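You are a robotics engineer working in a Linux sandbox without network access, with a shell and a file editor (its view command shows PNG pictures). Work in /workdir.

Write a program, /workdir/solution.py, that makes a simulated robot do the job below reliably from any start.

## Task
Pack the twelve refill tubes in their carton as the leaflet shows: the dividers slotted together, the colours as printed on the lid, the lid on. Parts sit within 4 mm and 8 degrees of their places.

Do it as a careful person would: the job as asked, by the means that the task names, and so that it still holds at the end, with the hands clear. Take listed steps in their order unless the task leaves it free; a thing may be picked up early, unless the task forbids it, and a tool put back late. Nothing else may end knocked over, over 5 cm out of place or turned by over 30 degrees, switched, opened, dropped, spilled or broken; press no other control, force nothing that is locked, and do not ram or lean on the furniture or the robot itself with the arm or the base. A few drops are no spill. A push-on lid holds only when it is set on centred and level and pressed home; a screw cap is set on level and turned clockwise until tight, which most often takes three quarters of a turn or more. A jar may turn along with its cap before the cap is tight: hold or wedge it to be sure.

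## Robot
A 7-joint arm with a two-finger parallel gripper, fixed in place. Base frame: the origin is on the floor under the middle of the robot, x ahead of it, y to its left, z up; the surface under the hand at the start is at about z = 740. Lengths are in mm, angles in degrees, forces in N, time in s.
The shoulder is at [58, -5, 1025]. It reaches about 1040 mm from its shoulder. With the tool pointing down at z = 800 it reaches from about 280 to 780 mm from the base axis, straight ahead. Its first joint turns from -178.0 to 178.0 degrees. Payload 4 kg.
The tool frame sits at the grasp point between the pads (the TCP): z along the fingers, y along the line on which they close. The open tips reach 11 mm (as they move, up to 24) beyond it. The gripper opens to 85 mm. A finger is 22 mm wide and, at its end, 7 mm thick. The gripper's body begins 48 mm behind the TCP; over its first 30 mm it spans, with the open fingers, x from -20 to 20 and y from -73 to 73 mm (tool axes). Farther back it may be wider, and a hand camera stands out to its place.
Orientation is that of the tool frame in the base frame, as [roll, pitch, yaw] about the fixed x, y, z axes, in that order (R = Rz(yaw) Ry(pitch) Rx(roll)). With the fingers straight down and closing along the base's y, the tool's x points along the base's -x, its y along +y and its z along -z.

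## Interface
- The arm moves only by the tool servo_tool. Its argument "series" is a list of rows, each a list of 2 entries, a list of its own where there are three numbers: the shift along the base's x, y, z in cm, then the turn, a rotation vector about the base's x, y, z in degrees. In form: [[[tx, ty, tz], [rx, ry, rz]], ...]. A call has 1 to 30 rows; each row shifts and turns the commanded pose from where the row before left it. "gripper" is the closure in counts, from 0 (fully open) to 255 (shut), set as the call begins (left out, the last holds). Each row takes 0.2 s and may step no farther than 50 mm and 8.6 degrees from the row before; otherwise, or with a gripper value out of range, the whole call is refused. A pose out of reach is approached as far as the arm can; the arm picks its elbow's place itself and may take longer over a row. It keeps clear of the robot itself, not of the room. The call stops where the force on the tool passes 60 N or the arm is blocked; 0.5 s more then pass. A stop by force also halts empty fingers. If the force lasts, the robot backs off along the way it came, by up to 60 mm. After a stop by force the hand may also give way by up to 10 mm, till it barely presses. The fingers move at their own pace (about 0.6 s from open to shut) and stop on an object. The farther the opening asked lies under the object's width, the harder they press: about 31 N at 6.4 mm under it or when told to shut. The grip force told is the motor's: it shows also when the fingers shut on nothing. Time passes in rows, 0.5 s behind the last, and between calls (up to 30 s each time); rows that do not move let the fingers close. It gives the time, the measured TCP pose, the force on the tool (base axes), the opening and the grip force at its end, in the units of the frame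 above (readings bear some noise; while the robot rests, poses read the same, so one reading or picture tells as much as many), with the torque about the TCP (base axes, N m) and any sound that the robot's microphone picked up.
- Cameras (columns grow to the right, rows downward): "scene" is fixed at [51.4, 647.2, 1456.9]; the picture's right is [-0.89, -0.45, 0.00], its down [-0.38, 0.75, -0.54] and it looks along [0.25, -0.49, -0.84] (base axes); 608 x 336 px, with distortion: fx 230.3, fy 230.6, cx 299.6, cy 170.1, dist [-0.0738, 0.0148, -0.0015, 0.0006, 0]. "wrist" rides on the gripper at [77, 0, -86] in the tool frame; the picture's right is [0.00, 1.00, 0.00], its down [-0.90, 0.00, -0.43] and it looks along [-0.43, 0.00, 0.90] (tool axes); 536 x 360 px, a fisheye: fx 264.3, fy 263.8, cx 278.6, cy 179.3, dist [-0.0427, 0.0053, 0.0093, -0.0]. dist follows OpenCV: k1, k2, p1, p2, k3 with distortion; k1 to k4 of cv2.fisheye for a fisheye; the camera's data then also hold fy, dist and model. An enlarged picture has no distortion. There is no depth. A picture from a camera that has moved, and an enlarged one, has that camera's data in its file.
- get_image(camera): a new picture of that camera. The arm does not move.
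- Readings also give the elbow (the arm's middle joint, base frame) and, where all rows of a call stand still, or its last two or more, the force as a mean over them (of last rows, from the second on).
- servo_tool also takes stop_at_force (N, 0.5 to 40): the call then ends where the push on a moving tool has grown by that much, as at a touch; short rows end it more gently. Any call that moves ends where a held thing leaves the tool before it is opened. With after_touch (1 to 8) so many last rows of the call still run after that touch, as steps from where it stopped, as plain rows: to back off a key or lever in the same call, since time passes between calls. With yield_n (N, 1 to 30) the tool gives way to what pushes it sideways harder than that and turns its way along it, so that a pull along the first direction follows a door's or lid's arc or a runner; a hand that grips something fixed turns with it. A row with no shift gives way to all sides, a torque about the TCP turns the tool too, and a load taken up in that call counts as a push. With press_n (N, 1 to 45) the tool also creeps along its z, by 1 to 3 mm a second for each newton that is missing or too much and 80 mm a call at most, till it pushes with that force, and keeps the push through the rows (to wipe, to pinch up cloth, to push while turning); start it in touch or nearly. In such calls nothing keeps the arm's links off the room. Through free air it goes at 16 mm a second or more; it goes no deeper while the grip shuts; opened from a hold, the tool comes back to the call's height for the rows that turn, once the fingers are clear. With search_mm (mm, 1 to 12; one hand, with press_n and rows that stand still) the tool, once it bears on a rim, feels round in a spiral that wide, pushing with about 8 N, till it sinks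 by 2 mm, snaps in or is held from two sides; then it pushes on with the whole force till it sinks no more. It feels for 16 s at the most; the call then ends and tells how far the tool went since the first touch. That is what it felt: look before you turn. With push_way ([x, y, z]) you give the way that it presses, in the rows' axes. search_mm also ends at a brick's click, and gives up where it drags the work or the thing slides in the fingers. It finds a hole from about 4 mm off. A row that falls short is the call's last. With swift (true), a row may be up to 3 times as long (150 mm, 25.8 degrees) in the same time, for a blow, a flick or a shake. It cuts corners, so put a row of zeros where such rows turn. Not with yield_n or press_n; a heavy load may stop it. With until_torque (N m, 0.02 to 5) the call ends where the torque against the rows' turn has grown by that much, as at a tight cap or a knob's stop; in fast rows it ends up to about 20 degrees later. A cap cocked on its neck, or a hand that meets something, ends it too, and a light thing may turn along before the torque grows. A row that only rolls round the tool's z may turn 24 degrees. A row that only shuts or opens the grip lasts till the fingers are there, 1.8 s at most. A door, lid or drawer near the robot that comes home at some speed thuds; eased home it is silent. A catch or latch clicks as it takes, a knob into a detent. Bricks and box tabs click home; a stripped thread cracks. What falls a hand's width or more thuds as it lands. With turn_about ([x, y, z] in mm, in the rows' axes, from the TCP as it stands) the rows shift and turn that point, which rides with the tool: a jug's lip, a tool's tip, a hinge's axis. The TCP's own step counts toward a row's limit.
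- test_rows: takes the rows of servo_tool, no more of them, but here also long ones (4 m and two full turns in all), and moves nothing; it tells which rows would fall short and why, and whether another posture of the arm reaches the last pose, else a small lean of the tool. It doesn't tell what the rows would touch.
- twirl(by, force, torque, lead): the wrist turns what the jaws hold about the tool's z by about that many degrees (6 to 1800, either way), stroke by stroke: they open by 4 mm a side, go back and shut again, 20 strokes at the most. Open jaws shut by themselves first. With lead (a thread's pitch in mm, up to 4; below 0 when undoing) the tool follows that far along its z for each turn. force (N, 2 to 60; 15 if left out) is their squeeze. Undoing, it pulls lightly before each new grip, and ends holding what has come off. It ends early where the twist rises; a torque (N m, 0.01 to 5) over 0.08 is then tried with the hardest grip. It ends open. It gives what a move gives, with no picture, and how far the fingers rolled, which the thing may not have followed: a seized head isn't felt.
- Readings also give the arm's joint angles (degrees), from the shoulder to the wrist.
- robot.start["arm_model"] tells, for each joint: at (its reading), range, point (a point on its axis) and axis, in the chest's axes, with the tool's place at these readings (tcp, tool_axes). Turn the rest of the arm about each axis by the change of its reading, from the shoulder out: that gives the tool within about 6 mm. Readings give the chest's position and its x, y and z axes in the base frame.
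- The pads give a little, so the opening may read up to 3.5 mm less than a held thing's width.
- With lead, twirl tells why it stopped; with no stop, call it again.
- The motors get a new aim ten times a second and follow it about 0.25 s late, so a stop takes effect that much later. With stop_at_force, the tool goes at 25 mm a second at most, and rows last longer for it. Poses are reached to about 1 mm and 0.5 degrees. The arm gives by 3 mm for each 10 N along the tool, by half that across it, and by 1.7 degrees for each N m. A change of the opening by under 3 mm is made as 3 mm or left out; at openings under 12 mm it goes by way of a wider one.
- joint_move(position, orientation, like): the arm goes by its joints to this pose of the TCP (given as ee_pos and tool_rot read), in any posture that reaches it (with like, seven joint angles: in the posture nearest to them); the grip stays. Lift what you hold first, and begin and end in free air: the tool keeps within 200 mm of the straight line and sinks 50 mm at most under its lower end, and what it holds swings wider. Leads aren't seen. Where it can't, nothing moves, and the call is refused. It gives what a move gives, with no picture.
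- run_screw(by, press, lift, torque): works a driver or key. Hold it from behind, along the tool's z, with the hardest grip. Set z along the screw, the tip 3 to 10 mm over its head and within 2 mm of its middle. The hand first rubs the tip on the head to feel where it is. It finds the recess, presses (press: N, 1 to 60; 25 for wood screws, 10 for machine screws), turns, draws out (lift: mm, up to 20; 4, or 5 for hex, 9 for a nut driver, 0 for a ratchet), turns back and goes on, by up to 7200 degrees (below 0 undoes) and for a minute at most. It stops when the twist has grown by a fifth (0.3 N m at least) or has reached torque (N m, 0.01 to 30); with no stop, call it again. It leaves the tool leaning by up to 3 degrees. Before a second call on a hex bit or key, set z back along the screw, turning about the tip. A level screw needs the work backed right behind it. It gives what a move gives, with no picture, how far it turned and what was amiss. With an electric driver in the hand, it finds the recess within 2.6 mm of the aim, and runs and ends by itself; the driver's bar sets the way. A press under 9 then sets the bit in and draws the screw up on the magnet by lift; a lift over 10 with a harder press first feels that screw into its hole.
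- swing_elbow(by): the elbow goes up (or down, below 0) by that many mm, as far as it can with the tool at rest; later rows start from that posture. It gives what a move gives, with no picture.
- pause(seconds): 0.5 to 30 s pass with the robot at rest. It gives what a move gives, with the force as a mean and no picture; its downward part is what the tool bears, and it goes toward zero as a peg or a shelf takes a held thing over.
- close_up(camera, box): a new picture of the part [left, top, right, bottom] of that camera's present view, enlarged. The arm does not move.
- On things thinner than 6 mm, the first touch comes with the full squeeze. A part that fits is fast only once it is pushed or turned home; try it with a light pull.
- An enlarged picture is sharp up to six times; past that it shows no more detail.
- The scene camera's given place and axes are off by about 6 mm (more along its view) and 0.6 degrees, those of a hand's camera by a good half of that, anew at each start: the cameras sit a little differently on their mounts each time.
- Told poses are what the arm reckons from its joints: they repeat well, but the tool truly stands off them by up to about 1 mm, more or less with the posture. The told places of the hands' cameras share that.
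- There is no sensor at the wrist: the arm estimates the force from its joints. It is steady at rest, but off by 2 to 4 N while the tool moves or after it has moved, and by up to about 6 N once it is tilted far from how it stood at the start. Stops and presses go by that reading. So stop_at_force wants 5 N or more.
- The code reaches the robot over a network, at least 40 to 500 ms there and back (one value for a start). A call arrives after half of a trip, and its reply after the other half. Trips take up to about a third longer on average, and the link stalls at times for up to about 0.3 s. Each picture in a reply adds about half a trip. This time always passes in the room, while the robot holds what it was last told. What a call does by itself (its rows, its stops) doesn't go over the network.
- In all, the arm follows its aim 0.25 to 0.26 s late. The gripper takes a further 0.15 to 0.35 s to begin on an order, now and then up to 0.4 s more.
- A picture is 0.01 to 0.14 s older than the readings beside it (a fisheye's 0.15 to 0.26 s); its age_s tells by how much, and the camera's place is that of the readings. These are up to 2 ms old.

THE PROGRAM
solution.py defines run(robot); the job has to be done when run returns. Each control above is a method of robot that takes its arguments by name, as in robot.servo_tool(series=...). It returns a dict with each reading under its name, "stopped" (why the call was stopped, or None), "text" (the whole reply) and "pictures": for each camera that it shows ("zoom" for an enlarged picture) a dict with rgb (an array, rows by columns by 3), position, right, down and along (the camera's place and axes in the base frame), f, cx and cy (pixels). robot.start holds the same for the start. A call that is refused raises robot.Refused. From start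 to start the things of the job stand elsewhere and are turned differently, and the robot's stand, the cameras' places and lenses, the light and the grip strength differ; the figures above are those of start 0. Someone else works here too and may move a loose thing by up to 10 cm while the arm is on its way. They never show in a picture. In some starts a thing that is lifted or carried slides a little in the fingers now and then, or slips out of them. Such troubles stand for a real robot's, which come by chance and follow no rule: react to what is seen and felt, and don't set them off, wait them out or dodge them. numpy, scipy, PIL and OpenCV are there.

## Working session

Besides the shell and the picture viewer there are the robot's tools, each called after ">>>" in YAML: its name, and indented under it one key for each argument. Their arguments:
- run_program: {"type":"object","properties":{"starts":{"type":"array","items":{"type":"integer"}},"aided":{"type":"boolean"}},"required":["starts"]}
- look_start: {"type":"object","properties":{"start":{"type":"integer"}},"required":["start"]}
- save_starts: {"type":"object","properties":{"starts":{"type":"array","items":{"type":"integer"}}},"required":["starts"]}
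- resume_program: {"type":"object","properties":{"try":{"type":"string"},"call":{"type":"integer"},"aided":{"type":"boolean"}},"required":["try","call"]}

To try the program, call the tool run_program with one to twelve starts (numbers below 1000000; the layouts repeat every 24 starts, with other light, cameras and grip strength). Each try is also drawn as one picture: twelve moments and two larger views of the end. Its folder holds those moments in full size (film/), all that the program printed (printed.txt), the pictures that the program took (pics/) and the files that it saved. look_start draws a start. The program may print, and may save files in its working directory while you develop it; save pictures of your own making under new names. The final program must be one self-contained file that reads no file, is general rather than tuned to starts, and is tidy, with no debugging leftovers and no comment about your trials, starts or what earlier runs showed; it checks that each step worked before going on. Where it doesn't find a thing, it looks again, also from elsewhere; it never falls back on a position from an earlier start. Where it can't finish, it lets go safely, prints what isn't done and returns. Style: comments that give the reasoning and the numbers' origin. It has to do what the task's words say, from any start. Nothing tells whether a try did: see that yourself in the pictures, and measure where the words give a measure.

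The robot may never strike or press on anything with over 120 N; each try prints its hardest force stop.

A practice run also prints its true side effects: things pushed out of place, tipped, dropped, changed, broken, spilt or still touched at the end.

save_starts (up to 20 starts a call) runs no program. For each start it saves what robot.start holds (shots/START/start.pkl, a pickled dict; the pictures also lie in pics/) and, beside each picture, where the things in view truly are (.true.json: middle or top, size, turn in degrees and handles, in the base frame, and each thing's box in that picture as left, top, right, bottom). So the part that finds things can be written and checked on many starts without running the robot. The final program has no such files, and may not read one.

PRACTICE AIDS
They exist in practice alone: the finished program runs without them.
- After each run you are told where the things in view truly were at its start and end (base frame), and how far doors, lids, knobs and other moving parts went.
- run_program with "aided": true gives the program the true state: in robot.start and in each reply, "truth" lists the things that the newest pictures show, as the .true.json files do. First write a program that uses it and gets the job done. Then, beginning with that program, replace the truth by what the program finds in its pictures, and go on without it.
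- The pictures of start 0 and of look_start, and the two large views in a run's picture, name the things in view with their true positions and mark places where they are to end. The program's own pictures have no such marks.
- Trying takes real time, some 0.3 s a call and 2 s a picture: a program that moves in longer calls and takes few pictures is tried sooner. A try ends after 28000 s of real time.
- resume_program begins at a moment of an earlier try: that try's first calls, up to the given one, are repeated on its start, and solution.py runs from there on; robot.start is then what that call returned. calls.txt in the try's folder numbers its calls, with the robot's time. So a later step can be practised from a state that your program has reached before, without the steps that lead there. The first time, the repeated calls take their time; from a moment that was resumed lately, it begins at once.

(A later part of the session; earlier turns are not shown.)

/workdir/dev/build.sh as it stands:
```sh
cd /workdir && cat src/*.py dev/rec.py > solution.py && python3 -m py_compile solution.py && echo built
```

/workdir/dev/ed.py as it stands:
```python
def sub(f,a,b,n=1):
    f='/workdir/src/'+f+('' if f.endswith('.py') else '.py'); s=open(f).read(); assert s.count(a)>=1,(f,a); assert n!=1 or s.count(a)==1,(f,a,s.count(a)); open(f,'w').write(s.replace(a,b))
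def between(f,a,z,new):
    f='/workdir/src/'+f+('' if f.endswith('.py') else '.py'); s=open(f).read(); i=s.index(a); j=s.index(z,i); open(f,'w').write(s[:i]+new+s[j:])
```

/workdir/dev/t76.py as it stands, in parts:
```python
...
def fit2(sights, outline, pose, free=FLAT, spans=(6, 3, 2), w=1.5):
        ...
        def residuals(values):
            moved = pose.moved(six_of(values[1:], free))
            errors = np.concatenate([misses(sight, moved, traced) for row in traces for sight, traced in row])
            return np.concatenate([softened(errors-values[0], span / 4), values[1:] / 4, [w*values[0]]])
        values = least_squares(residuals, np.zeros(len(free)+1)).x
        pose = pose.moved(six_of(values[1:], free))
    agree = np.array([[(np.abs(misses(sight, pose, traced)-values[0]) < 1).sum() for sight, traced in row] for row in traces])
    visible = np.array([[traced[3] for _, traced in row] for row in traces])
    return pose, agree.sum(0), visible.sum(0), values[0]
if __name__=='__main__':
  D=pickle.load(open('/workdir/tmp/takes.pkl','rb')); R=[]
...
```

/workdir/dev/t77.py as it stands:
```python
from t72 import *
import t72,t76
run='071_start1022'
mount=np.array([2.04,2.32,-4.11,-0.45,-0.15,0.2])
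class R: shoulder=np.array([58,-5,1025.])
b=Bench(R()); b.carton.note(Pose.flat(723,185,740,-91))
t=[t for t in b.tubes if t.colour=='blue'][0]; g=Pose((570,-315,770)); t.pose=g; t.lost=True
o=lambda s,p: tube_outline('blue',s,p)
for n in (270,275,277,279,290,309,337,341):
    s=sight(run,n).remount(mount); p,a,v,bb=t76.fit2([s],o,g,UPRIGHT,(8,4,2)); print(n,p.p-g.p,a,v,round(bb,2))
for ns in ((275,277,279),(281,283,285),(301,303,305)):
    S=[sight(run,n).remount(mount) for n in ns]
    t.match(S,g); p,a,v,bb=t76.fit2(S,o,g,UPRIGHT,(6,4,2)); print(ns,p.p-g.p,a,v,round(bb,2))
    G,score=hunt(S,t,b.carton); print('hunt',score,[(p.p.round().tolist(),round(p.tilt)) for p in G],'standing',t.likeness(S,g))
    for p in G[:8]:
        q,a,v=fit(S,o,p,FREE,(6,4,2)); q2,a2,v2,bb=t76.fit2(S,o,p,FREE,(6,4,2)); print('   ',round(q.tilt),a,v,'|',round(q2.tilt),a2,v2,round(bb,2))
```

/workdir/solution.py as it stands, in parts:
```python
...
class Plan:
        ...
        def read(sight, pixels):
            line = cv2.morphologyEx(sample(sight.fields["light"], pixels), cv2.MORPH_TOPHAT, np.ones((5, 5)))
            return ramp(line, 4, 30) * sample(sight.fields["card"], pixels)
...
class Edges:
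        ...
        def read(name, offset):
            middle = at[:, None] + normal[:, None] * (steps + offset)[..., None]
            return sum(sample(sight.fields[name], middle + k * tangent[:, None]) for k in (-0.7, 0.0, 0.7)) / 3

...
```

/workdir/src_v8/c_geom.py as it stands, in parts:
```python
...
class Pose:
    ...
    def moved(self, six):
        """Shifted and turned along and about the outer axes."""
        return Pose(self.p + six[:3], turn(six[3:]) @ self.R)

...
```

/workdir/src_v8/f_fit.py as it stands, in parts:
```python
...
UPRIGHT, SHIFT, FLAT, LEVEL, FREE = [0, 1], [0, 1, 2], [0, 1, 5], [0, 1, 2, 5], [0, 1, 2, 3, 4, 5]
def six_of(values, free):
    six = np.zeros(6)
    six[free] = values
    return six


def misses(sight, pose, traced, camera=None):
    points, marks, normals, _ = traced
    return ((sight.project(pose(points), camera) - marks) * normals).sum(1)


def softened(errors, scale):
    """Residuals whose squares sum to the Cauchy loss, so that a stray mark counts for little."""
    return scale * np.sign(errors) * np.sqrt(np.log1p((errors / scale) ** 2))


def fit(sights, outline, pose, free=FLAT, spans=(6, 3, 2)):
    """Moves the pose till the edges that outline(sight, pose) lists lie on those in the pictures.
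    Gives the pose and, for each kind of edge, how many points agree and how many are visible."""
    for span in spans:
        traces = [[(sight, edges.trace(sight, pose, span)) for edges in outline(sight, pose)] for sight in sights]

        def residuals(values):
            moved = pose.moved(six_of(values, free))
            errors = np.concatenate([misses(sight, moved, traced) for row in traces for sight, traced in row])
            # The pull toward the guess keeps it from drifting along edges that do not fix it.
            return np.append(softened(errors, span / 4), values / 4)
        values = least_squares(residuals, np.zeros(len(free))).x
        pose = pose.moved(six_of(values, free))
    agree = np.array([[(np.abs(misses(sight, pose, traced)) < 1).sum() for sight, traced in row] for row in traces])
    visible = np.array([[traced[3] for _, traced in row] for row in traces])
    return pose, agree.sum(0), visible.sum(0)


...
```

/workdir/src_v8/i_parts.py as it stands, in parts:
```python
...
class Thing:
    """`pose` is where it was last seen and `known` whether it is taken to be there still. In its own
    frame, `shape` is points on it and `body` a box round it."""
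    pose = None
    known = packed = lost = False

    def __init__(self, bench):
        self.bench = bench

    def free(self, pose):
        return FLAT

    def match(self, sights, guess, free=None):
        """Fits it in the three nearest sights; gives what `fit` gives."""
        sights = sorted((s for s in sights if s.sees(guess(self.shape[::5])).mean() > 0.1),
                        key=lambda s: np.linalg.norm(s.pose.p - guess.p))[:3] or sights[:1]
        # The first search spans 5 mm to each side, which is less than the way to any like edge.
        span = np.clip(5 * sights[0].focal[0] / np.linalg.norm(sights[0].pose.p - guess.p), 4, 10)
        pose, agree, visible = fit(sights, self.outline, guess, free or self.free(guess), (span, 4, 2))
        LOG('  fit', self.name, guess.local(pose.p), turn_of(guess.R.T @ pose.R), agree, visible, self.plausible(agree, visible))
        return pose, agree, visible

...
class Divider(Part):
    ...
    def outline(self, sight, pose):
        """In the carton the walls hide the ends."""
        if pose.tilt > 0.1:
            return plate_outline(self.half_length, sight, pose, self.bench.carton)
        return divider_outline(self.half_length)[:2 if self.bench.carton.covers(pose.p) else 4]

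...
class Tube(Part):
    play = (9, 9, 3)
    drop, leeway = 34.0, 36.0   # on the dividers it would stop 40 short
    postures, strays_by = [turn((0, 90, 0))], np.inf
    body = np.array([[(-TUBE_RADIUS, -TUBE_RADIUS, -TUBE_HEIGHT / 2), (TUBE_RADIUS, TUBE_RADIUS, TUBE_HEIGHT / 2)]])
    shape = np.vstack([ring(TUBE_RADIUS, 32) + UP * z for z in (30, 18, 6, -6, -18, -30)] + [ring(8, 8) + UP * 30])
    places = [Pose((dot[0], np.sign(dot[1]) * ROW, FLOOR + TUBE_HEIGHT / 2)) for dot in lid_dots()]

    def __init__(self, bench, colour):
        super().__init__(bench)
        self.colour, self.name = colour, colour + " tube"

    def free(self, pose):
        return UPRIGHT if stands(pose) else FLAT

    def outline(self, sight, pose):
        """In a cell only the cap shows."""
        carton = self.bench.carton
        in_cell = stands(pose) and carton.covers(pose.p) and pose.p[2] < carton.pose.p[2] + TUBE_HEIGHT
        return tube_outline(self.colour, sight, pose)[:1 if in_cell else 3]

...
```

```bash
cd /workdir/dev; python3 - <<'E'
from ed import *
sub('f_fit','''def fit(sights, outline, pose, free=FLAT, spans=(6, 3, 2)):
    """Moves the pose till the edges that outline(sight, pose) lists lie on those in the pictures.
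    Gives the pose and, for each kind of edge, how many points agree and how many are visible."""
''','''def fit(sights, outline, pose, free=FLAT, spans=(6, 3, 2), fringe=0.0):
    """Moves the pose till the edges that outline(sight, pose) lists lie on those in the pictures, which may all
    be inset by some `fringe` pixels; how far is fitted too. Gives the pose and, for each kind of edge, how many
    points agree and how many are visible."""
''')
sub('f_fit','''            moved = pose.moved(six_of(values, free))
            errors = np.concatenate([misses(sight, moved, traced) for row in traces for sight, traced in row])
            # The pull toward the guess keeps it from drifting along edges that do not fix it.
            return np.append(softened(errors, span / 4), values / 4)
        values = least_squares(residuals, np.zeros(len(free))).x
        pose = pose.moved(six_of(values, free))
    agree = np.array([[(np.abs(misses(sight, pose, traced)) < 1).sum() for sight, traced in row] for row in traces])
''','''            moved = pose.moved(six_of(values[1:], free))
            errors = np.concatenate([misses(sight, moved, traced) for row in traces for sight, traced in row])
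            # The pull toward the guess keeps it from drifting along edges that do not fix it.
            return np.concatenate([softened(errors - fringe * values[0], span / 4), values[:1], values[1:] / 4])
        values = least_squares(residuals, np.zeros(1 + len(free))).x
        pose, inset = pose.moved(six_of(values[1:], free)), fringe * values[0]
    agree = np.array([[(np.abs(misses(sight, pose, traced) - inset) < 1).sum() for sight, traced in row]
                      for row in traces])
''')
sub('i_parts','''    known = packed = lost = False

    def __init__(self, bench):''','''    known = packed = lost = False
    fringe = 0.0

    def __init__(self, bench):''')
sub('i_parts','''free or self.free(guess), (span, 4, 2))''','''free or self.free(guess), (span, 4, 2), self.fringe)''')
sub('i_parts','''    drop, leeway = 34.0, 36.0   # on the dividers it would stop 40 short
''','''    drop, leeway = 34.0, 36.0   # on the dividers it would stop 40 short
    fringe = 0.7                # blur mixes its colour with the ground's, so the mask ends up to a pixel early
''')
E
grep -n "fit(" ../src/*.py; python3 t77.py 2>&1 | grep -v "^    1\|hunt"; cat drop1.py
```

```text
../src/f_fit.py:124:def fit(sights, outline, pose, free=FLAT, spans=(6, 3, 2), fringe=0.0):
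../src/i_parts.py:60:        pose, agree, visible = fit(sights, self.outline, guess, free or self.free(guess), (span, 4, 2), self.fringe)
../src/k_job.py:194:        LOG('mount', self.mount, carton.pose, fit(sights, carton_outline, carton.pose)[1:])
270 [0.45 1.02 0.  ] [20 16 14] [20 16 14] 0.84
275 [0.15 1.38 0.  ] [17 17 14] [17 17 14] 0.6
277 [1.16 0.58 0.  ] [12 17 14] [19 17 14] 0.33
279 [0.37 0.41 0.  ] [19 15 12] [19 16 14] 0.4
290 [-0.43  0.1   0.  ] [17 15 14] [22 15 14] 0.42
309 [0.93 1.68 0.  ] [22 13 13] [22 15 14] 0.69
337 [-0.35  0.    0.  ] [17 15 12] [21 15 14] 0.48
341 [0.02 0.05 0.  ] [19 15 13] [21 15 14] 0.47
  fit blue tube [0.31 0.81 0.  ] [0. 0. 0.] [56 45 42] [56 50 42] True
(275, 277, 279) [0.31 0.81 0.  ] [56 45 42] [56 50 42] 0.49
  fit blue tube [0.41 0.84 0.  ] [0. 0. 0.] [54 46 40] [54 50 42] True
(281, 283, 285) [0.41 0.84 0.  ] [54 46 40] [54 50 42] 0.54
  fit blue tube [0.4  0.54 0.  ] [0. 0. 0.] [55 46 39] [55 50 42] True
(301, 303, 305) [0.4  0.54 0.  ] [55 46 39] [55 50 42] 0.5

# ======== development only: opens the fingers once on the way, to practise the recovery
_DROP = dict(kind=Divider, which=(0, 0, 1, 1, 2, 3, 4, 5), rows=(4, 22), seed=SEED)
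_st = {}
_ga = Rec.__getattr__
def _dropper(s, name):
    call = _ga(s, name)
    if name != 'servo_tool': return call
    def servo(**kw):
        b = _P[0].bench; part = b.held; rows = kw['series']
        if not _st:
            rng = np.random.default_rng(int(abs(sum(s.start['ee_pos'])) * 10) + int(s.start['pictures']['wrist']['rgb'].sum() % 1000) + _DROP['seed'])
            _st.update(k=int(rng.choice(_DROP['which'])), m=int(rng.integers(*_DROP['rows'])) if rng.random() < 0.75 else int(rng.integers(5, 10)), part=None)
        if (part is not None and isinstance(part, _DROP['kind']) and _st['part'] is None and set(kw) == {'series'} and len(rows) > 2
                and sum(p.packed for p in b.parts if isinstance(p, _DROP['kind'])) >= _st['k']):
            m = _st['m']
            if m >= len(rows): _st['m'] = m - len(rows)
            else:
                _st['part'] = part
                if m: call(series=rows[:m])
                LOG('DROP', part.name)
                call(series=rows[m:m + 2], gripper=int(np.interp(b.grip.width + 5, (0, 2.9, 18.0, 33.3, 42.8, 85.1), (255, 245, 200, 155, 128, 0))))
                r = dict(call(series=[Arm.STILL], gripper=255)); r['stopped'] = 'dropped'
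                return r
        return call(**kw)
    return servo
Rec.__getattr__ = _dropper
_install = Packer.install
def _inst(k, parts, place):
    if _st.get('part') and _st['part'].packed and not any(d.lost or d.pose and not d.packed and not d.racked for d in k.bench.dividers):
        raise Impasse('RECOVERED %s' % [int(d.packed) for d in k.bench.dividers])
    if parts and not isinstance(parts[0], (Divider, _DROP['kind'])) and _DROP['kind'] is Divider:
        raise Impasse('dividers done')
    _install(k, parts, place)
Packer.install = _inst
_pr = print
def _run2(robot, _r=run):
    import builtins
    out = []
    old = builtins.print
    builtins.print = lambda *a: out.append(' '.join(map(str, a)))
    try: _r(robot)
    finally:
        builtins.print = old
        print(len(out), 'lines;', [l for l in out if l.startswith('Stopped')])
run = _run2
```

```bash
cd /workdir; cp -r src src_v9; sh dev/build.sh; sed "s/SEED/3/; s/kind=Divider, which=(0, 0, 1, 1, 2, 3, 4, 5)/kind=Tube, which=(1, 2, 3, 4, 5, 6, 7, 8, 9, 10, 11)/" dev/drop1.py >> solution.py; python3 -c "import ast;ast.parse(open('solution.py').read())"; grep -n "^_DROP" solution.py
```

```text
built
2492:_DROP = dict(kind=Tube, which=(1, 2, 3, 4, 5, 6, 7, 8, 9, 10, 11), rows=(4, 22), seed=3)
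```

>>> run_program:
  starts: [1022,160,161,162,163,164,165,166,167,168,169,170]
  aided: true

```text
start 1022: the program ran to its end; ended at 2003 s after 692 calls; force stops 0; side effects: none; picture: runs/072_start1022/film.png
truly, at the start (base frame, mm): tube carton middle [722.0, 186.0, 775.0], turned -91.0 degrees; short divider middle [487.0, 587.0, 770.0], turned 3.0 degrees; short divider middle [489.0, 555.0, 770.0], turned 3.0 degrees; short divider middle [491.0, 523.0, 770.0], turned 3.0 degrees; short divider middle [492.0, 491.0, 770.0], turned 3.0 degrees; short divider middle [494.0, 459.0, 770.0], turned 3.0 degrees; long divider middle [586.0, 448.0, 770.0], turned -90.0 degrees; red refill tube middle [578.0, -54.0, 770.0], turned 88.0 degrees; blue refill tube middle [706.0, -193.0, 770.0], turned 60.0 degrees; yellow refill tube middle [591.0, 117.0, 770.0], turned 24.0 degrees; yellow refill tube middle [669.0, 12.0, 770.0], turned -81.0 degrees; red refill tube middle [444.0, 45.0, 770.0], turned 86.0 degrees; blue refill tube middle [570.0, -315.0, 770.0], turned 133.0 degrees; blue refill tube middle [502.0, -131.0, 770.0], turned 98.0 degrees; red refill tube middle [590.0, 23.0, 770.0], turned -179.0 degrees; yellow refill tube middle [632.0, -241.0, 770.0], turned -31.0 degrees
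truly, at the end (base frame, mm): tube carton middle [621.0, -67.0, 775.0], turned -77.0 degrees; short divider middle [488.0, 586.0, 770.0], turned 3.0 degrees; short divider middle [603.0, -15.0, 744.0], turned 81.0 degrees; short divider middle [621.0, -68.0, 763.0], turned 13.0 degrees; short divider middle [630.0, -111.0, 763.0], turned 13.0 degrees; short divider middle [640.0, -154.0, 763.0], turned 13.0 degrees; long divider middle [586.0, 493.0, 770.0], turned -92.0 degrees; red refill tube middle [551.0, -74.0, 770.0], turned 56.0 degrees; blue refill tube middle [724.0, -260.0, 770.0], turned 69.0 degrees; yellow refill tube middle [496.0, 115.0, 770.0], turned 39.0 degrees; yellow refill tube middle [696.0, -203.0, 770.0], turned -75.0 degrees; red refill tube middle [444.0, 45.0, 770.0], turned 86.0 degrees; blue refill tube middle [570.0, -315.0, 770.0], turned 133.0 degrees; blue refill tube middle [502.0, -131.0, 770.0], turned 98.0 degrees; red refill tube middle [628.0, -219.0, 770.0], turned -157.0 degrees; yellow refill tube middle [633.0, -250.0, 770.0], turned -31.0 degrees
19 lines; ['Stopped (Impasse): the short divider was not found']

start 160: the program ran to its end; ended at 723 s after 303 calls; force stops 0; side effects: none; picture: runs/072_start160/film.png
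truly, at the start (base frame, mm): tube carton middle [375.0, 481.0, 775.0], turned -46.0 degrees; short divider middle [54.0, 593.0, 770.0], turned 42.0 degrees; short divider middle [75.0, 569.0, 770.0], turned 42.0 degrees; short divider middle [97.0, 545.0, 770.0], turned 42.0 degrees; short divider middle [118.0, 521.0, 770.0], turned 42.0 degrees; short divider middle [139.0, 497.0, 770.0], turned 42.0 degrees; long divider middle [131.0, 652.0, 770.0], turned -42.0 degrees; red refill tube middle [645.0, 237.0, 770.0], turned -66.0 degrees; blue refill tube middle [782.0, 315.0, 770.0], turned -132.0 degrees; yellow refill tube middle [578.0, 407.0, 770.0], turned -174.0 degrees; yellow refill tube middle [329.0, 315.0, 770.0], turned 90.0 degrees; red refill tube middle [562.0, 15.0, 770.0], turned -152.0 degrees; blue refill tube middle [514.0, 492.0, 770.0], turned -52.0 degrees; blue refill tube middle [286.0, 366.0, 770.0], turned 101.0 degrees; red refill tube middle [697.0, 206.0, 770.0], turned 142.0 degrees; yellow refill tube middle [560.0, 166.0, 770.0], turned -125.0 degrees
truly, at the end (base frame, mm): tube carton middle [377.0, 482.0, 775.0], turned -46.0 degrees; short divider middle [316.0, 546.0, 763.0], turned 44.0 degrees; short divider middle [346.0, 514.0, 763.0], turned 44.0 degrees; short divider middle [377.0, 483.0, 763.0], turned 44.0 degrees; short divider middle [408.0, 451.0, 763.0], turned 44.0 degrees; short divider middle [439.0, 419.0, 763.0], turned 44.0 degrees; long divider middle [378.0, 483.0, 763.0], turned -46.0 degrees; red refill tube middle [645.0, 237.0, 770.0], turned -66.0 degrees; blue refill tube middle [438.0, 388.0, 773.0], turned -176.0 degrees; yellow refill tube middle [408.0, 482.0, 773.0], turned -178.0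 degrees; yellow refill tube middle [329.0, 315.0, 770.0], turned 90.0 degrees; blue refill tube middle [514.0, 492.0, 770.0], turned -52.0 degrees; blue refill tube middle [316.0, 577.0, 773.0], turned 159.0 degrees; red refill tube middle [347.0, 544.0, 773.0], turned 152.0 degrees; yellow refill tube middle [378.0, 513.0, 773.0], turned -112.0 degrees; yellow refill tube middle [526.0, 95.0, 770.0], turned 21.0 degrees
3 lines; ['Stopped (Impasse): RECOVERED [1, 1, 1, 1, 1, 1]']

start 161: the program ran to its end; ended at 851 s after 407 calls; force stops 0; side effects: none; picture: runs/072_start161/film.png
truly, at the start (base frame, mm): tube carton middle [392.0, 527.0, 775.0], turned 50.0 degrees; short divider middle [80.0, 633.0, 770.0], turned 45.0 degrees; short divider middle [103.0, 610.0, 770.0], turned 45.0 degrees; short divider middle [125.0, 587.0, 770.0], turned 45.0 degrees; short divider middle [148.0, 565.0, 770.0], turned 45.0 degrees; short divider middle [170.0, 542.0, 770.0], turned 45.0 degrees; long divider middle [171.0, 684.0, 770.0], turned -44.0 degrees; red refill tube middle [564.0, 515.0, 770.0], turned 135.0 degrees; blue refill tube middle [501.0, 414.0, 770.0], turned 130.0 degrees; yellow refill tube middle [565.0, 375.0, 770.0], turned 31.0 degrees; yellow refill tube middle [496.0, 189.0, 770.0], turned -34.0 degrees; red refill tube middle [546.0, 288.0, 770.0], turned 29.0 degrees; blue refill tube middle [396.0, 261.0, 770.0], turned 172.0 degrees; blue refill tube middle [655.0, 227.0, 770.0], turned 19.0 degrees; red refill tube middle [437.0, 216.0, 770.0], turned 1.0 degrees; yellow refill tube middle [320.0, 346.0, 770.0], turned -12.0 degrees
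truly, at the end (base frame, mm): tube carton middle [393.0, 531.0, 775.0], turned 50.0 degrees; short divider middle [450.0, 598.0, 763.0], turned 139.0 degrees; short divider middle [421.0, 565.0, 763.0], turned 139.0 degrees; short divider middle [393.0, 532.0, 763.0], turned 140.0 degrees; short divider middle [364.0, 498.0, 763.0], turned 140.0 degrees; short divider middle [336.0, 465.0, 763.0], turned 139.0 degrees; long divider middle [393.0, 531.0, 763.0], turned -131.0 degrees; red refill tube middle [335.0, 495.0, 773.0], turned -99.0 degrees; blue refill tube middle [501.0, 414.0, 770.0], turned 130.0 degrees; yellow refill tube middle [391.0, 563.0, 773.0], turned 170.0 degrees; yellow refill tube middle [396.0, 500.0, 773.0], turned 76.0 degrees; red refill tube middle [339.0, 432.0, 773.0], turned 58.0 degrees; blue refill tube middle [306.0, 462.0, 773.0], turned -139.0 degrees; blue refill tube middle [366.0, 467.0, 773.0], turned 127.0 degrees; red refill tube middle [449.0, 629.0, 773.0], turned 98.0 degrees; yellow refill tube middle [424.0, 534.0, 773.0], turned -11.0 degrees
5 lines; ['Stopped (Impasse): RECOVERED [1, 1, 1, 1, 1, 1]']

start 162: the program ran to its end; ended at 743 s after 367 calls; force stops 0; side effects: none; picture: runs/072_start162/film.png
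truly, at the start (base frame, mm): tube carton middle [469.0, 325.0, 775.0], turned 129.0 degrees; short divider middle [11.0, 567.0, 770.0], turned 64.0 degrees; short divider middle [40.0, 553.0, 770.0], turned 64.0 degrees; short divider middle [68.0, 539.0, 770.0], turned 64.0 degrees; short divider middle [97.0, 525.0, 770.0], turned 64.0 degrees; short divider middle [126.0, 511.0, 770.0], turned 64.0 degrees; long divider middle [226.0, 541.0, 770.0], turned -53.0 degrees; red refill tube middle [573.0, 122.0, 770.0], turned -100.0 degrees; blue refill tube middle [609.0, 422.0, 770.0], turned -118.0 degrees; yellow refill tube middle [690.0, 273.0, 770.0], turned -16.0 degrees; yellow refill tube middle [434.0, 134.0, 770.0], turned 134.0 degrees; red refill tube middle [644.0, 366.0, 770.0], turned 82.0 degrees; blue refill tube middle [326.0, 301.0, 770.0], turned -45.0 degrees; blue refill tube middle [624.0, -8.0, 770.0], turned 168.0 degrees; red refill tube middle [685.0, 113.0, 770.0], turned 78.0 degrees; yellow refill tube middle [755.0, 243.0, 770.0], turned -153.0 degrees
truly, at the end (base frame, mm): tube carton middle [470.0, 326.0, 775.0], turned 129.0 degrees; short divider middle [414.0, 394.0, 763.0], turned 39.0 degrees; short divider middle [442.0, 360.0, 763.0], turned 39.0 degrees; short divider middle [469.0, 326.0, 763.0], turned 39.0 degrees; short divider middle [497.0, 292.0, 763.0], turned 39.0 degrees; short divider middle [525.0, 257.0, 763.0], turned 39.0 degrees; long divider middle [470.0, 326.0, 763.0], turned 129.0 degrees; red refill tube middle [383.0, 398.0, 773.0], turned -160.0 degrees; blue refill tube middle [529.0, 287.0, 773.0], turned -145.0 degrees; yellow refill tube middle [467.0, 295.0, 773.0], turned 3.0 degrees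; yellow refill tube middle [439.0, 329.0, 773.0], turned 156.0 degrees; red refill tube middle [446.0, 392.0, 773.0], turned 60.0 degrees; blue refill tube middle [522.0, 226.0, 773.0], turned -141.0 degrees; blue refill tube middle [411.0, 364.0, 773.0], turned -141.0 degrees; red refill tube middle [493.0, 261.0, 773.0], turned 92.0 degrees; yellow refill tube middle [502.0, 322.0, 773.0], turned 175.0 degrees
3 lines; ['Stopped (Impasse): RECOVERED [1, 1, 1, 1, 1, 1]']

start 163: the program ran to its end; ended at 533 s after 303 calls; force stops 0; side effects: none; picture: runs/072_start163/film.png
truly, at the start (base frame, mm): tube carton middle [354.0, 400.0, 775.0], turned -43.0 degrees; short divider middle [6.0, 496.0, 770.0], turned 68.0 degrees; short divider middle [36.0, 484.0, 770.0], turned 68.0 degrees; short divider middle [65.0, 472.0, 770.0], turned 68.0 degrees; short divider middle [95.0, 460.0, 770.0], turned 68.0 degrees; short divider middle [125.0, 448.0, 770.0], turned 68.0 degrees; long divider middle [88.0, 616.0, 770.0], turned -45.0 degrees; red refill tube middle [313.0, 281.0, 770.0], turned -36.0 degrees; blue refill tube middle [518.0, 265.0, 770.0], turned 82.0 degrees; yellow refill tube middle [544.0, 197.0, 770.0], turned 156.0 degrees; yellow refill tube middle [496.0, 86.0, 770.0], turned -178.0 degrees; red refill tube middle [322.0, 137.0, 770.0], turned -159.0 degrees; blue refill tube middle [246.0, 353.0, 770.0], turned 79.0 degrees; blue refill tube middle [434.0, 183.0, 770.0], turned -150.0 degrees; red refill tube middle [426.0, 73.0, 770.0], turned -32.0 degrees; yellow refill tube middle [737.0, 173.0, 770.0], turned -40.0 degrees
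truly, at the end (base frame, mm): tube carton middle [355.0, 401.0, 775.0], turned -44.0 degrees; short divider middle [291.0, 462.0, 763.0], turned 46.0 degrees; short divider middle [323.0, 432.0, 763.0], turned 46.0 degrees; short divider middle [355.0, 401.0, 763.0], turned 46.0 degrees; short divider middle [386.0, 371.0, 763.0], turned 46.0 degrees; short divider middle [418.0, 341.0, 763.0], turned 46.0 degrees; long divider middle [355.0, 402.0, 763.0], turned -44.0 degrees; red refill tube middle [387.0, 340.0, 773.0], turned -34.0 degrees; blue refill tube middle [418.0, 372.0, 773.0], turned 57.0 degrees; yellow refill tube middle [356.0, 370.0, 773.0], turned -88.0 degrees; yellow refill tube middle [496.0, 86.0, 770.0], turned -178.0 degrees; red refill tube middle [449.0, 341.0, 773.0], turned 137.0 degrees; blue refill tube middle [420.0, 310.0, 773.0], turned 147.0 degrees; blue refill tube middle [434.0, 183.0, 770.0], turned -150.0 degrees; red refill tube middle [426.0, 73.0, 770.0], turned -32.0 degrees; yellow refill tube middle [388.0, 402.0, 773.0], turned -8.0 degrees
3 lines; ['Stopped (Impasse): RECOVERED [1, 1, 1, 1, 1, 1]']

start 164: the program ran to its end; ended at 625 s after 332 calls; force stops 0; side effects: none; picture: runs/072_start164/film.png
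truly, at the start (base frame, mm): tube carton middle [240.0, 387.0, 775.0], turned -126.0 degrees; short divider middle [40.0, 524.0, 770.0], turned 40.0 degrees; short divider middle [61.0, 500.0, 770.0], turned 40.0 degrees; short divider middle [81.0, 475.0, 770.0], turned 40.0 degrees; short divider middle [102.0, 451.0, 770.0], turned 40.0 degrees; short divider middle [123.0, 426.0, 770.0], turned 40.0 degrees; long divider middle [111.0, 594.0, 770.0], turned -51.0 degrees; red refill tube middle [376.0, 218.0, 770.0], turned 116.0 degrees; blue refill tube middle [452.0, 72.0, 770.0], turned 170.0 degrees; yellow refill tube middle [546.0, 261.0, 770.0], turned 90.0 degrees; yellow refill tube middle [429.0, 256.0, 770.0], turned -148.0 degrees; red refill tube middle [520.0, 342.0, 770.0], turned 32.0 degrees; blue refill tube middle [456.0, 474.0, 770.0], turned -164.0 degrees; blue refill tube middle [433.0, 143.0, 770.0], turned -85.0 degrees; red refill tube middle [575.0, 149.0, 770.0], turned -17.0 degrees; yellow refill tube middle [311.0, 297.0, 770.0], turned 82.0 degrees
truly, at the end (base frame, mm): tube carton middle [243.0, 392.0, 775.0], turned -125.0 degrees; short divider middle [294.0, 464.0, 763.0], turned 145.0 degrees; short divider middle [268.0, 428.0, 763.0], turned 145.0 degrees; short divider middle [243.0, 392.0, 763.0], turned 145.0 degrees; short divider middle [218.0, 356.0, 763.0], turned 145.0 degrees; short divider middle [193.0, 320.0, 763.0], turned 145.0 degrees; long divider middle [243.0, 392.0, 763.0], turned -125.0 degrees; red refill tube middle [287.0, 494.0, 773.0], turned 136.0 degrees; blue refill tube middle [452.0, 72.0, 770.0], turned 170.0 degrees; yellow refill tube middle [238.0, 424.0, 773.0], turned -132.0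 degrees; yellow refill tube middle [429.0, 256.0, 770.0], turned -148.0 degrees; red refill tube middle [419.0, 374.0, 770.0], turned 71.0 degrees; blue refill tube middle [264.0, 459.0, 773.0], turned -28.0 degrees; blue refill tube middle [162.0, 315.0, 773.0], turned -48.0 degrees; red refill tube middle [188.0, 350.0, 773.0], turned 141.0 degrees; yellow refill tube middle [311.0, 297.0, 770.0], turned 82.0 degrees
5 lines; ['Stopped (Impasse): RECOVERED [1, 1, 1, 1, 1, 1]']

start 165: the program ran to its end; ended at 970 s after 421 calls; force stops 0; side effects: none; picture: runs/072_start165/film.png
truly, at the start (base frame, mm): tube carton middle [342.0, 472.0, 775.0], turned 94.0 degrees; short divider middle [17.0, 640.0, 770.0], turned 53.0 degrees; short divider middle [42.0, 621.0, 770.0], turned 53.0 degrees; short divider middle [68.0, 602.0, 770.0], turned 53.0 degrees; short divider middle [93.0, 582.0, 770.0], turned 53.0 degrees; short divider middle [119.0, 563.0, 770.0], turned 53.0 degrees; long divider middle [99.0, 750.0, 770.0], turned -58.0 degrees; red refill tube middle [441.0, 282.0, 770.0], turned 69.0 degrees; blue refill tube middle [605.0, 262.0, 770.0], turned 92.0 degrees; yellow refill tube middle [612.0, 396.0, 770.0], turned -163.0 degrees; yellow refill tube middle [434.0, 177.0, 770.0], turned -19.0 degrees; red refill tube middle [549.0, 60.0, 770.0], turned -3.0 degrees; blue refill tube middle [640.0, 339.0, 770.0], turned 29.0 degrees; blue refill tube middle [651.0, 519.0, 770.0], turned 32.0 degrees; red refill tube middle [684.0, 144.0, 770.0], turned 85.0 degrees; yellow refill tube middle [210.0, 359.0, 770.0], turned -179.0 degrees
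truly, at the end (base frame, mm): tube carton middle [346.0, 457.0, 775.0], turned 93.0 degrees; short divider middle [341.0, 545.0, 763.0], turned 3.0 degrees; short divider middle [344.0, 501.0, 763.0], turned 3.0 degrees; short divider middle [346.0, 457.0, 763.0], turned 3.0 degrees; short divider middle [348.0, 413.0, 763.0], turned 3.0 degrees; short divider middle [351.0, 369.0, 763.0], turned 4.0 degrees; long divider middle [346.0, 457.0, 763.0], turned -87.0 degrees; red refill tube middle [375.0, 349.0, 773.0], turned 149.0 degrees; blue refill tube middle [330.0, 347.0, 773.0], turned 156.0 degrees; yellow refill tube middle [367.0, 481.0, 773.0], turned 126.0 degrees; yellow refill tube middle [434.0, 177.0, 770.0], turned -19.0 degrees; red refill tube middle [549.0, 60.0, 770.0], turned -3.0 degrees; blue refill tube middle [640.0, 339.0, 770.0], turned 29.0 degrees; blue refill tube middle [373.0, 392.0, 773.0], turned -46.0 degrees; red refill tube middle [328.0, 389.0, 773.0], turned 170.0 degrees; yellow refill tube middle [210.0, 359.0, 770.0], turned -179.0 degrees
5 lines; ['Stopped (Impasse): RECOVERED [1, 1, 1, 1, 1, 1]']

start 166: the program ran to its end; ended at 414 s after 221 calls; force stops 0; side effects: none; picture: runs/072_start166/film.png
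truly, at the start (base frame, mm): tube carton middle [525.0, 465.0, 775.0], turned 128.0 degrees; short divider middle [90.0, 618.0, 770.0], turned 58.0 degrees; short divider middle [117.0, 601.0, 770.0], turned 58.0 degrees; short divider middle [144.0, 584.0, 770.0], turned 58.0 degrees; short divider middle [171.0, 567.0, 770.0], turned 58.0 degrees; short divider middle [198.0, 550.0, 770.0], turned 58.0 degrees; long divider middle [271.0, 617.0, 770.0], turned -42.0 degrees; red refill tube middle [421.0, 612.0, 770.0], turned -143.0 degrees; blue refill tube middle [656.0, 324.0, 770.0], turned -34.0 degrees; yellow refill tube middle [285.0, 501.0, 770.0], turned -68.0 degrees; yellow refill tube middle [726.0, 142.0, 770.0], turned 87.0 degrees; red refill tube middle [440.0, 263.0, 770.0], turned 35.0 degrees; blue refill tube middle [704.0, 217.0, 770.0], turned -104.0 degrees; blue refill tube middle [624.0, 173.0, 770.0], turned 157.0 degrees; red refill tube middle [691.0, 27.0, 770.0], turned 103.0 degrees; yellow refill tube middle [354.0, 421.0, 770.0], turned 41.0 degrees
truly, at the end (base frame, mm): tube carton middle [524.0, 466.0, 775.0], turned 128.0 degrees; short divider middle [470.0, 536.0, 763.0], turned 38.0 degrees; short divider middle [498.0, 501.0, 763.0], turned 38.0 degrees; short divider middle [525.0, 466.0, 763.0], turned 37.0 degrees; short divider middle [552.0, 431.0, 763.0], turned 38.0 degrees; short divider middle [579.0, 397.0, 763.0], turned 38.0 degrees; long divider middle [525.0, 466.0, 763.0], turned -52.0 degrees; red refill tube middle [502.0, 532.0, 773.0], turned 120.0 degrees; blue refill tube middle [656.0, 324.0, 770.0], turned -34.0 degrees; yellow refill tube middle [528.0, 497.0, 773.0], turned 110.0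 degrees; red refill tube middle [440.0, 263.0, 770.0], turned 35.0 degrees; blue refill tube middle [583.0, 429.0, 773.0], turned -115.0 degrees; blue refill tube middle [624.0, 173.0, 770.0], turned 157.0 degrees; red refill tube middle [691.0, 27.0, 770.0], turned 103.0 degrees; yellow refill tube middle [354.0, 421.0, 770.0], turned 41.0 degrees; yellow refill tube middle [556.0, 463.0, 773.0], turned 154.0 degrees
3 lines; ['Stopped (Impasse): RECOVERED [1, 1, 1, 1, 1, 1]']

start 167: the program ran to its end; ended at 640 s after 345 calls; force stops 0; side effects: none; picture: runs/072_start167/film.png
truly, at the start (base frame, mm): tube carton middle [460.0, -511.0, 775.0], turned 177.0 degrees; short divider middle [764.0, -343.0, 770.0], turned -99.0 degrees; short divider middle [732.0, -338.0, 770.0], turned -99.0 degrees; short divider middle [701.0, -333.0, 770.0], turned -99.0 degrees; short divider middle [669.0, -329.0, 770.0], turned -99.0 degrees; short divider middle [637.0, -324.0, 770.0], turned -99.0 degrees; long divider middle [759.0, -443.0, 770.0], turned 177.0 degrees; red refill tube middle [35.0, -308.0, 770.0], turned 4.0 degrees; blue refill tube middle [43.0, -496.0, 770.0], turned 25.0 degrees; yellow refill tube middle [384.0, -403.0, 770.0], turned 143.0 degrees; yellow refill tube middle [173.0, -564.0, 770.0], turned 4.0 degrees; red refill tube middle [175.0, -492.0, 770.0], turned -179.0 degrees; blue refill tube middle [215.0, -376.0, 770.0], turned -77.0 degrees; blue refill tube middle [280.0, -454.0, 770.0], turned -63.0 degrees; red refill tube middle [115.0, -410.0, 770.0], turned 66.0 degrees; yellow refill tube middle [554.0, -294.0, 770.0], turned -33.0 degrees
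truly, at the end (base frame, mm): tube carton middle [461.0, -511.0, 775.0], turned 177.0 degrees; short divider middle [373.0, -506.0, 763.0], turned -93.0 degrees; short divider middle [417.0, -509.0, 763.0], turned -93.0 degrees; short divider middle [462.0, -511.0, 763.0], turned -93.0 degrees; short divider middle [505.0, -514.0, 763.0], turned -93.0 degrees; short divider middle [549.0, -516.0, 763.0], turned -93.0 degrees; long divider middle [461.0, -512.0, 763.0], turned 177.0 degrees; red refill tube middle [350.0, -527.0, 773.0], turned 84.0 degrees; blue refill tube middle [352.0, -481.0, 773.0], turned 123.0 degrees; yellow refill tube middle [441.0, -487.0, 773.0], turned 105.0 degrees; yellow refill tube middle [436.0, -533.0, 773.0], turned 28.0 degrees; red refill tube middle [398.0, -485.0, 773.0], turned -52.0 degrees; blue refill tube middle [570.0, -539.0, 773.0], turned -76.0 degrees; blue refill tube middle [528.0, -491.0, 773.0], turned -88.0 degrees; red refill tube middle [573.0, -496.0, 773.0], turned 117.0 degrees; yellow refill tube middle [485.0, -490.0, 773.0], turned 42.0 degrees
3 lines; ['Stopped (Impasse): RECOVERED [1, 1, 1, 1, 1, 1]']

start 168: the program ran to its end; ended at 1139 s after 431 calls; force stops 0; side effects: none; picture: runs/072_start168/film.png
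truly, at the start (base frame, mm): tube carton middle [468.0, 501.0, 775.0], turned -47.0 degrees; short divider middle [149.0, 510.0, 770.0], turned 64.0 degrees; short divider middle [177.0, 496.0, 770.0], turned 64.0 degrees; short divider middle [206.0, 482.0, 770.0], turned 64.0 degrees; short divider middle [235.0, 468.0, 770.0], turned 64.0 degrees; short divider middle [264.0, 454.0, 770.0], turned 64.0 degrees; long divider middle [201.0, 640.0, 770.0], turned -45.0 degrees; red refill tube middle [595.0, 362.0, 770.0], turned 30.0 degrees; blue refill tube middle [668.0, 13.0, 770.0], turned -82.0 degrees; yellow refill tube middle [827.0, 397.0, 770.0], turned -45.0 degrees; yellow refill tube middle [441.0, 320.0, 770.0], turned -85.0 degrees; red refill tube middle [409.0, 391.0, 770.0], turned 156.0 degrees; blue refill tube middle [716.0, 138.0, 770.0], turned 23.0 degrees; blue refill tube middle [560.0, 216.0, 770.0], turned -140.0 degrees; red refill tube middle [499.0, 112.0, 770.0], turned 149.0 degrees; yellow refill tube middle [333.0, 312.0, 770.0], turned 88.0 degrees
truly, at the end (base frame, mm): tube carton middle [489.0, 361.0, 775.0], turned -57.0 degrees; short divider middle [150.0, 510.0, 770.0], turned 64.0 degrees; short divider middle [178.0, 496.0, 770.0], turned 64.0 degrees; short divider middle [207.0, 482.0, 770.0], turned 64.0 degrees; short divider middle [236.0, 468.0, 770.0], turned 64.0 degrees; short divider middle [544.0, 270.0, 766.0], turned 32.0 degrees; long divider middle [201.0, 640.0, 770.0], turned -45.0 degrees; red refill tube middle [595.0, 362.0, 770.0], turned 30.0 degrees; blue refill tube middle [668.0, 13.0, 770.0], turned -82.0 degrees; yellow refill tube middle [827.0, 397.0, 770.0], turned -45.0 degrees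; yellow refill tube middle [440.0, 310.0, 770.0], turned -101.0 degrees; red refill tube middle [394.0, 380.0, 770.0], turned 150.0 degrees; blue refill tube middle [716.0, 138.0, 770.0], turned 23.0 degrees; blue refill tube middle [560.0, 216.0, 770.0], turned -140.0 degrees; red refill tube middle [499.0, 112.0, 770.0], turned 149.0 degrees; yellow refill tube middle [333.0, 312.0, 770.0], turned 88.0 degrees
8 lines; ['Stopped (Impasse): the short divider was not found']

start 169: the program ran to its end; ended at 560 s after 283 calls; force stops 0; side effects: none; picture: runs/072_start169/film.png
truly, at the start (base frame, mm): tube carton middle [350.0, 546.0, 775.0], turned -42.0 degrees; short divider middle [-45.0, 734.0, 770.0], turned 39.0 degrees; short divider middle [-24.0, 709.0, 770.0], turned 39.0 degrees; short divider middle [-4.0, 684.0, 770.0], turned 39.0 degrees; short divider middle [16.0, 660.0, 770.0], turned 39.0 degrees; short divider middle [37.0, 635.0, 770.0], turned 39.0 degrees; long divider middle [94.0, 766.0, 770.0], turned -43.0 degrees; red refill tube middle [357.0, 687.0, 770.0], turned -10.0 degrees; blue refill tube middle [642.0, 443.0, 770.0], turned 38.0 degrees; yellow refill tube middle [332.0, 420.0, 770.0], turned -151.0 degrees; yellow refill tube middle [534.0, 501.0, 770.0], turned 7.0 degrees; red refill tube middle [698.0, 312.0, 770.0], turned -7.0 degrees; blue refill tube middle [180.0, 541.0, 770.0], turned -157.0 degrees; blue refill tube middle [234.0, 414.0, 770.0], turned 69.0 degrees; red refill tube middle [301.0, 342.0, 770.0], turned 154.0 degrees; yellow refill tube middle [621.0, 212.0, 770.0], turned -41.0 degrees
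truly, at the end (base frame, mm): tube carton middle [353.0, 546.0, 775.0], turned -43.0 degrees; short divider middle [289.0, 607.0, 763.0], turned 47.0 degrees; short divider middle [321.0, 576.0, 763.0], turned 47.0 degrees; short divider middle [353.0, 547.0, 763.0], turned 47.0 degrees; short divider middle [386.0, 516.0, 763.0], turned 47.0 degrees; short divider middle [418.0, 486.0, 763.0], turned 47.0 degrees; long divider middle [353.0, 547.0, 763.0], turned -43.0 degrees; red refill tube middle [319.0, 608.0, 773.0], turned -74.0 degrees; blue refill tube middle [288.0, 637.0, 773.0], turned 65.0 degrees; yellow refill tube middle [332.0, 420.0, 770.0], turned -151.0 degrees; yellow refill tube middle [384.0, 547.0, 773.0], turned -37.0 degrees; red refill tube middle [698.0, 312.0, 770.0], turned -7.0 degrees; blue refill tube middle [416.0, 517.0, 773.0], turned 126.0 degrees; blue refill tube middle [234.0, 414.0, 770.0], turned 69.0 degrees; red refill tube middle [449.0, 486.0, 773.0], turned 65.0 degrees; yellow refill tube middle [352.0, 578.0, 773.0], turned -46.0 degrees
3 lines; ['Stopped (Impasse): RECOVERED [1, 1, 1, 1, 1, 1]']

start 170: the program ran to its end; ended at 342 s after 190 calls; force stops 0; side effects: none; picture: runs/072_start170/film.png
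truly, at the start (base frame, mm): tube carton middle [337.0, 457.0, 775.0], turned -153.0 degrees; short divider middle [38.0, 594.0, 770.0], turned 62.0 degrees; short divider middle [66.0, 579.0, 770.0], turned 62.0 degrees; short divider middle [94.0, 564.0, 770.0], turned 62.0 degrees; short divider middle [123.0, 549.0, 770.0], turned 62.0 degrees; short divider middle [151.0, 534.0, 770.0], turned 62.0 degrees; long divider middle [167.0, 666.0, 770.0], turned -61.0 degrees; red refill tube middle [540.0, 82.0, 770.0], turned -49.0 degrees; blue refill tube middle [642.0, 224.0, 770.0], turned 83.0 degrees; yellow refill tube middle [601.0, 10.0, 770.0], turned 14.0 degrees; yellow refill tube middle [616.0, 300.0, 770.0], turned -100.0 degrees; red refill tube middle [559.0, 151.0, 770.0], turned 19.0 degrees; blue refill tube middle [652.0, 374.0, 770.0], turned -129.0 degrees; blue refill tube middle [434.0, 294.0, 770.0], turned -87.0 degrees; red refill tube middle [373.0, 254.0, 770.0], turned -25.0 degrees; yellow refill tube middle [714.0, 303.0, 770.0], turned -60.0 degrees
truly, at the end (base frame, mm): tube carton middle [338.0, 460.0, 775.0], turned -152.0 degrees; short divider middle [417.0, 501.0, 763.0], turned 118.0 degrees; short divider middle [378.0, 481.0, 763.0], turned 118.0 degrees; short divider middle [339.0, 461.0, 763.0], turned 118.0 degrees; short divider middle [300.0, 440.0, 763.0], turned 118.0 degrees; short divider middle [260.0, 420.0, 763.0], turned 118.0 degrees; long divider middle [338.0, 460.0, 763.0], turned -153.0 degrees; blue refill tube middle [642.0, 224.0, 770.0], turned 83.0 degrees; yellow refill tube middle [616.0, 300.0, 770.0], turned -100.0 degrees; red refill tube middle [559.0, 151.0, 770.0], turned 19.0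 degrees; blue refill tube middle [652.0, 374.0, 770.0], turned -129.0 degrees; blue refill tube middle [231.0, 429.0, 773.0], turned -79.0 degrees; yellow refill tube middle [309.0, 470.0, 773.0], turned 47.0 degrees; yellow refill tube middle [732.0, 238.0, 770.0], turned -53.0 degrees; blue refill tube middle [538.0, 257.0, 770.0], turned 125.0 degrees; red refill tube middle [270.0, 449.0, 773.0], turned -16.0 degrees
3 lines; ['Stopped (Impasse): RECOVERED [1, 1, 1, 1, 1, 1]']
```

```bash
cd /workdir; cat dev/story.py; python3 dev/story.py 072_start168 | cut -c1-220 | head -70
```

```text
# story.py RUN [first last]: the mishaps of a run in short, with call numbers
import sys,re
run=sys.argv[1]; a,b=(int(x) for x in (sys.argv[2:4] or (0,9999))); n=0
for l in open(f'/workdir/runs/{run}/log.txt').read().split('\n'):
    m=re.match(r'  #(\d+)',l)
    if m: n=int(m[1])
    if not l or re.match(r'plan|  |search|HELD|placed|left|tamped|mount|unknown|PRINT Not|real',l) or not a<=n<=b: continue
    l=l.replace('short divider','sd').replace('long divider','ld').replace('PRINT Again: the','!')
    l=re.sub(r'(\d\d|[1-9])\.\d*',r'\1',l); l=re.sub(r' +',' ',l); l=re.sub(r'P\[\[ ?','(',l); l=re.sub(r' ?\]\|\[ ?','|',l); l=re.sub(r' ?\]\]',')',l)
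    print(n,l[:95])
20 TAKE sd (263 454 791|0. 0. 63) True
29 ! sd slipped out of the fingers
37 hunt sd (530 419 799|76 88 125) 0.25
41 hunt sd (525 396 801|93 -63 123) 0.37
48 hunt sd (503 429 782|-3 -97 -63) 0.34
48 fallen (505 430 780|-5 -96 -67) [36 29 7 9] [67 53 28 13] 0.92
48 TAKE sd (532 401 783|62 65 -5) False
56 ! fingers closed to 0 mm on the sd
62 hunt sd (419 475 822|13 -0.9 -47) 0.28
68 hunt sd (517 427 795|-22 -84 -81) 0.40
68 fallen (549 404 764|79 51 6) [28 43 10 5] [36 52 22 22] 0.76
68 shove (549 404 769|79 51 6) inf
68 SLIDE sd [-14 26 0. ] [-14 26 0. ] (537 420 801|167 66 0.) (array([0., 0., 0.]), 43)
78 ! sd could not be taken where it lay
86 hunt sd (525 417 769|74 51 11) 0.27
92 hunt sd (535 424 762|75 48 11) 0.27
96 hunt sd (380 517 824|15 1 -47) 0.42
103 hunt sd (513 410 786|68 63 -24) 0.37
103 fallen (533 422 765|80 49 7) [23 42 4 8] [29 48 13 18] 0.69
103 shove (533 422 768|80 49 7) inf
103 SLIDE sd [-50 -48 0. ] [-50 -48 0. ] (521 438 799|167 66 0.) (array([0., 0., 0.]), 43)
111 ! sd could not be taken where it lay
121 hunt sd (456 352 795|25 28 72) 0.25
127 hunt sd (485 364 807|-12 -5 34) 0.30
131 hunt sd (356 466 819|13 -11 -54) 0.43
137 hunt sd (460 361 780|77 57 -24) 0.35
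137 fallen (471 367 769|86 45 -1) [24 33 5 7] [40 36 16 22] 0.64
137 shove (471 367 769|86 45 -1) inf
137 SLIDE sd [ 39 -57 0. ] [ 39 -57 0. ] (462 384 803|171 53 0.) (array([0., 0., 0.]), 34)
145 ! sd could not be taken where it lay
153 hunt sd (524 306 806|3 -17 -144) 0.41
159 hunt sd (517 300 803|-9 -17 25) 0.27
163 hunt sd (370 447 833|9 -14 -54) 0.42
169 hunt sd (511 312 769|92 51 -9) 0.34
169 fallen (494 345 772|-16 -96 -90) [31 14 8 10] [48 27 15 17] 0.49
171 hunt sd (374 441 825|6 -18 -54) 0.39
178 hunt sd (487 342 778|-16 -95 -91) 0.30
178 fallen (489 342 772|-7 -99 -91) [31 19 9 5] [40 29 18 12] 0.74
178 shove (507 306 774|80 48 -6) inf
178 SLIDE sd [ 38 -58 0. ] [ 38 -58 0. ] (498 324 810|172 52 0.) (array([0., 0., 0.]), 33)
188 ! sd could not be taken where it lay
196 hunt sd (576 252 816|-16 -26 -125) 0.23
200 hunt sd (492 257 820|14 -5 -56) 0.30
206 hunt sd (555 255 783|52 44 6) 0.22
208 hunt sd (479 276 814|6 -26 -51) 0.36
214 hunt sd (409 346 805|22 -69 -30) 0.23
216 hunt sd (487 277 796|-28 1 122) 0.31
222 hunt sd (538 261 797|-106 -68 -126) 0.21
224 hunt sd (490 281 798|-19 18 121) 0.25
230 hunt sd (531 230 788|59 -48 -42) 0.22
232 hunt sd (567 248 813|-22 4 43) 0.34
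238 hunt sd (572 269 796|-17 -44 -121) 0.27
240 hunt sd (581 253 819|-25 -32 -117) 0.38
246 hunt sd (513 233 814|51 -72 -16) 0.25
248 hunt sd (558 245 809|1 -21 -144) 0.32
255 hunt sd (424 347 853|22 -42 -39) 0.19
257 hunt sd (577 258 810|-33 15 57) 0.25
263 hunt sd (493 278 790|19 52 113) 0.23
265 hunt sd (494 460 801|1 2 122) 0.23
267 hunt sd (486 29 784|37 43 138) 0.33
273 hunt sd (510 29 741|44 107 95) 0.31
273 fallen (480 1 746|75 -31 -37) [ 4 72 0 1] [72 72 33 33] 0.72
275 hunt sd (486 30 782|35 44 137) 0.33
281 hunt sd (503 35 741|42 102 100) 0.31
281 fallen (523 14 738|48 117 86) [69 6 4 1] [72 72 33 33] 0.60
283 hunt sd (486 30 783|34 46 135) 0.32
289 hunt sd (473 9 741|84 -35 -35) 0.30
289 fallen (523 14 738|48 116 87) [72 5 3 1] [72 72 33 33] 0.66
291 hunt sd (420 51 807|51 83 141) 0.35
297 hunt sd (499 -15 741|84 -34 -35) 0.31
```

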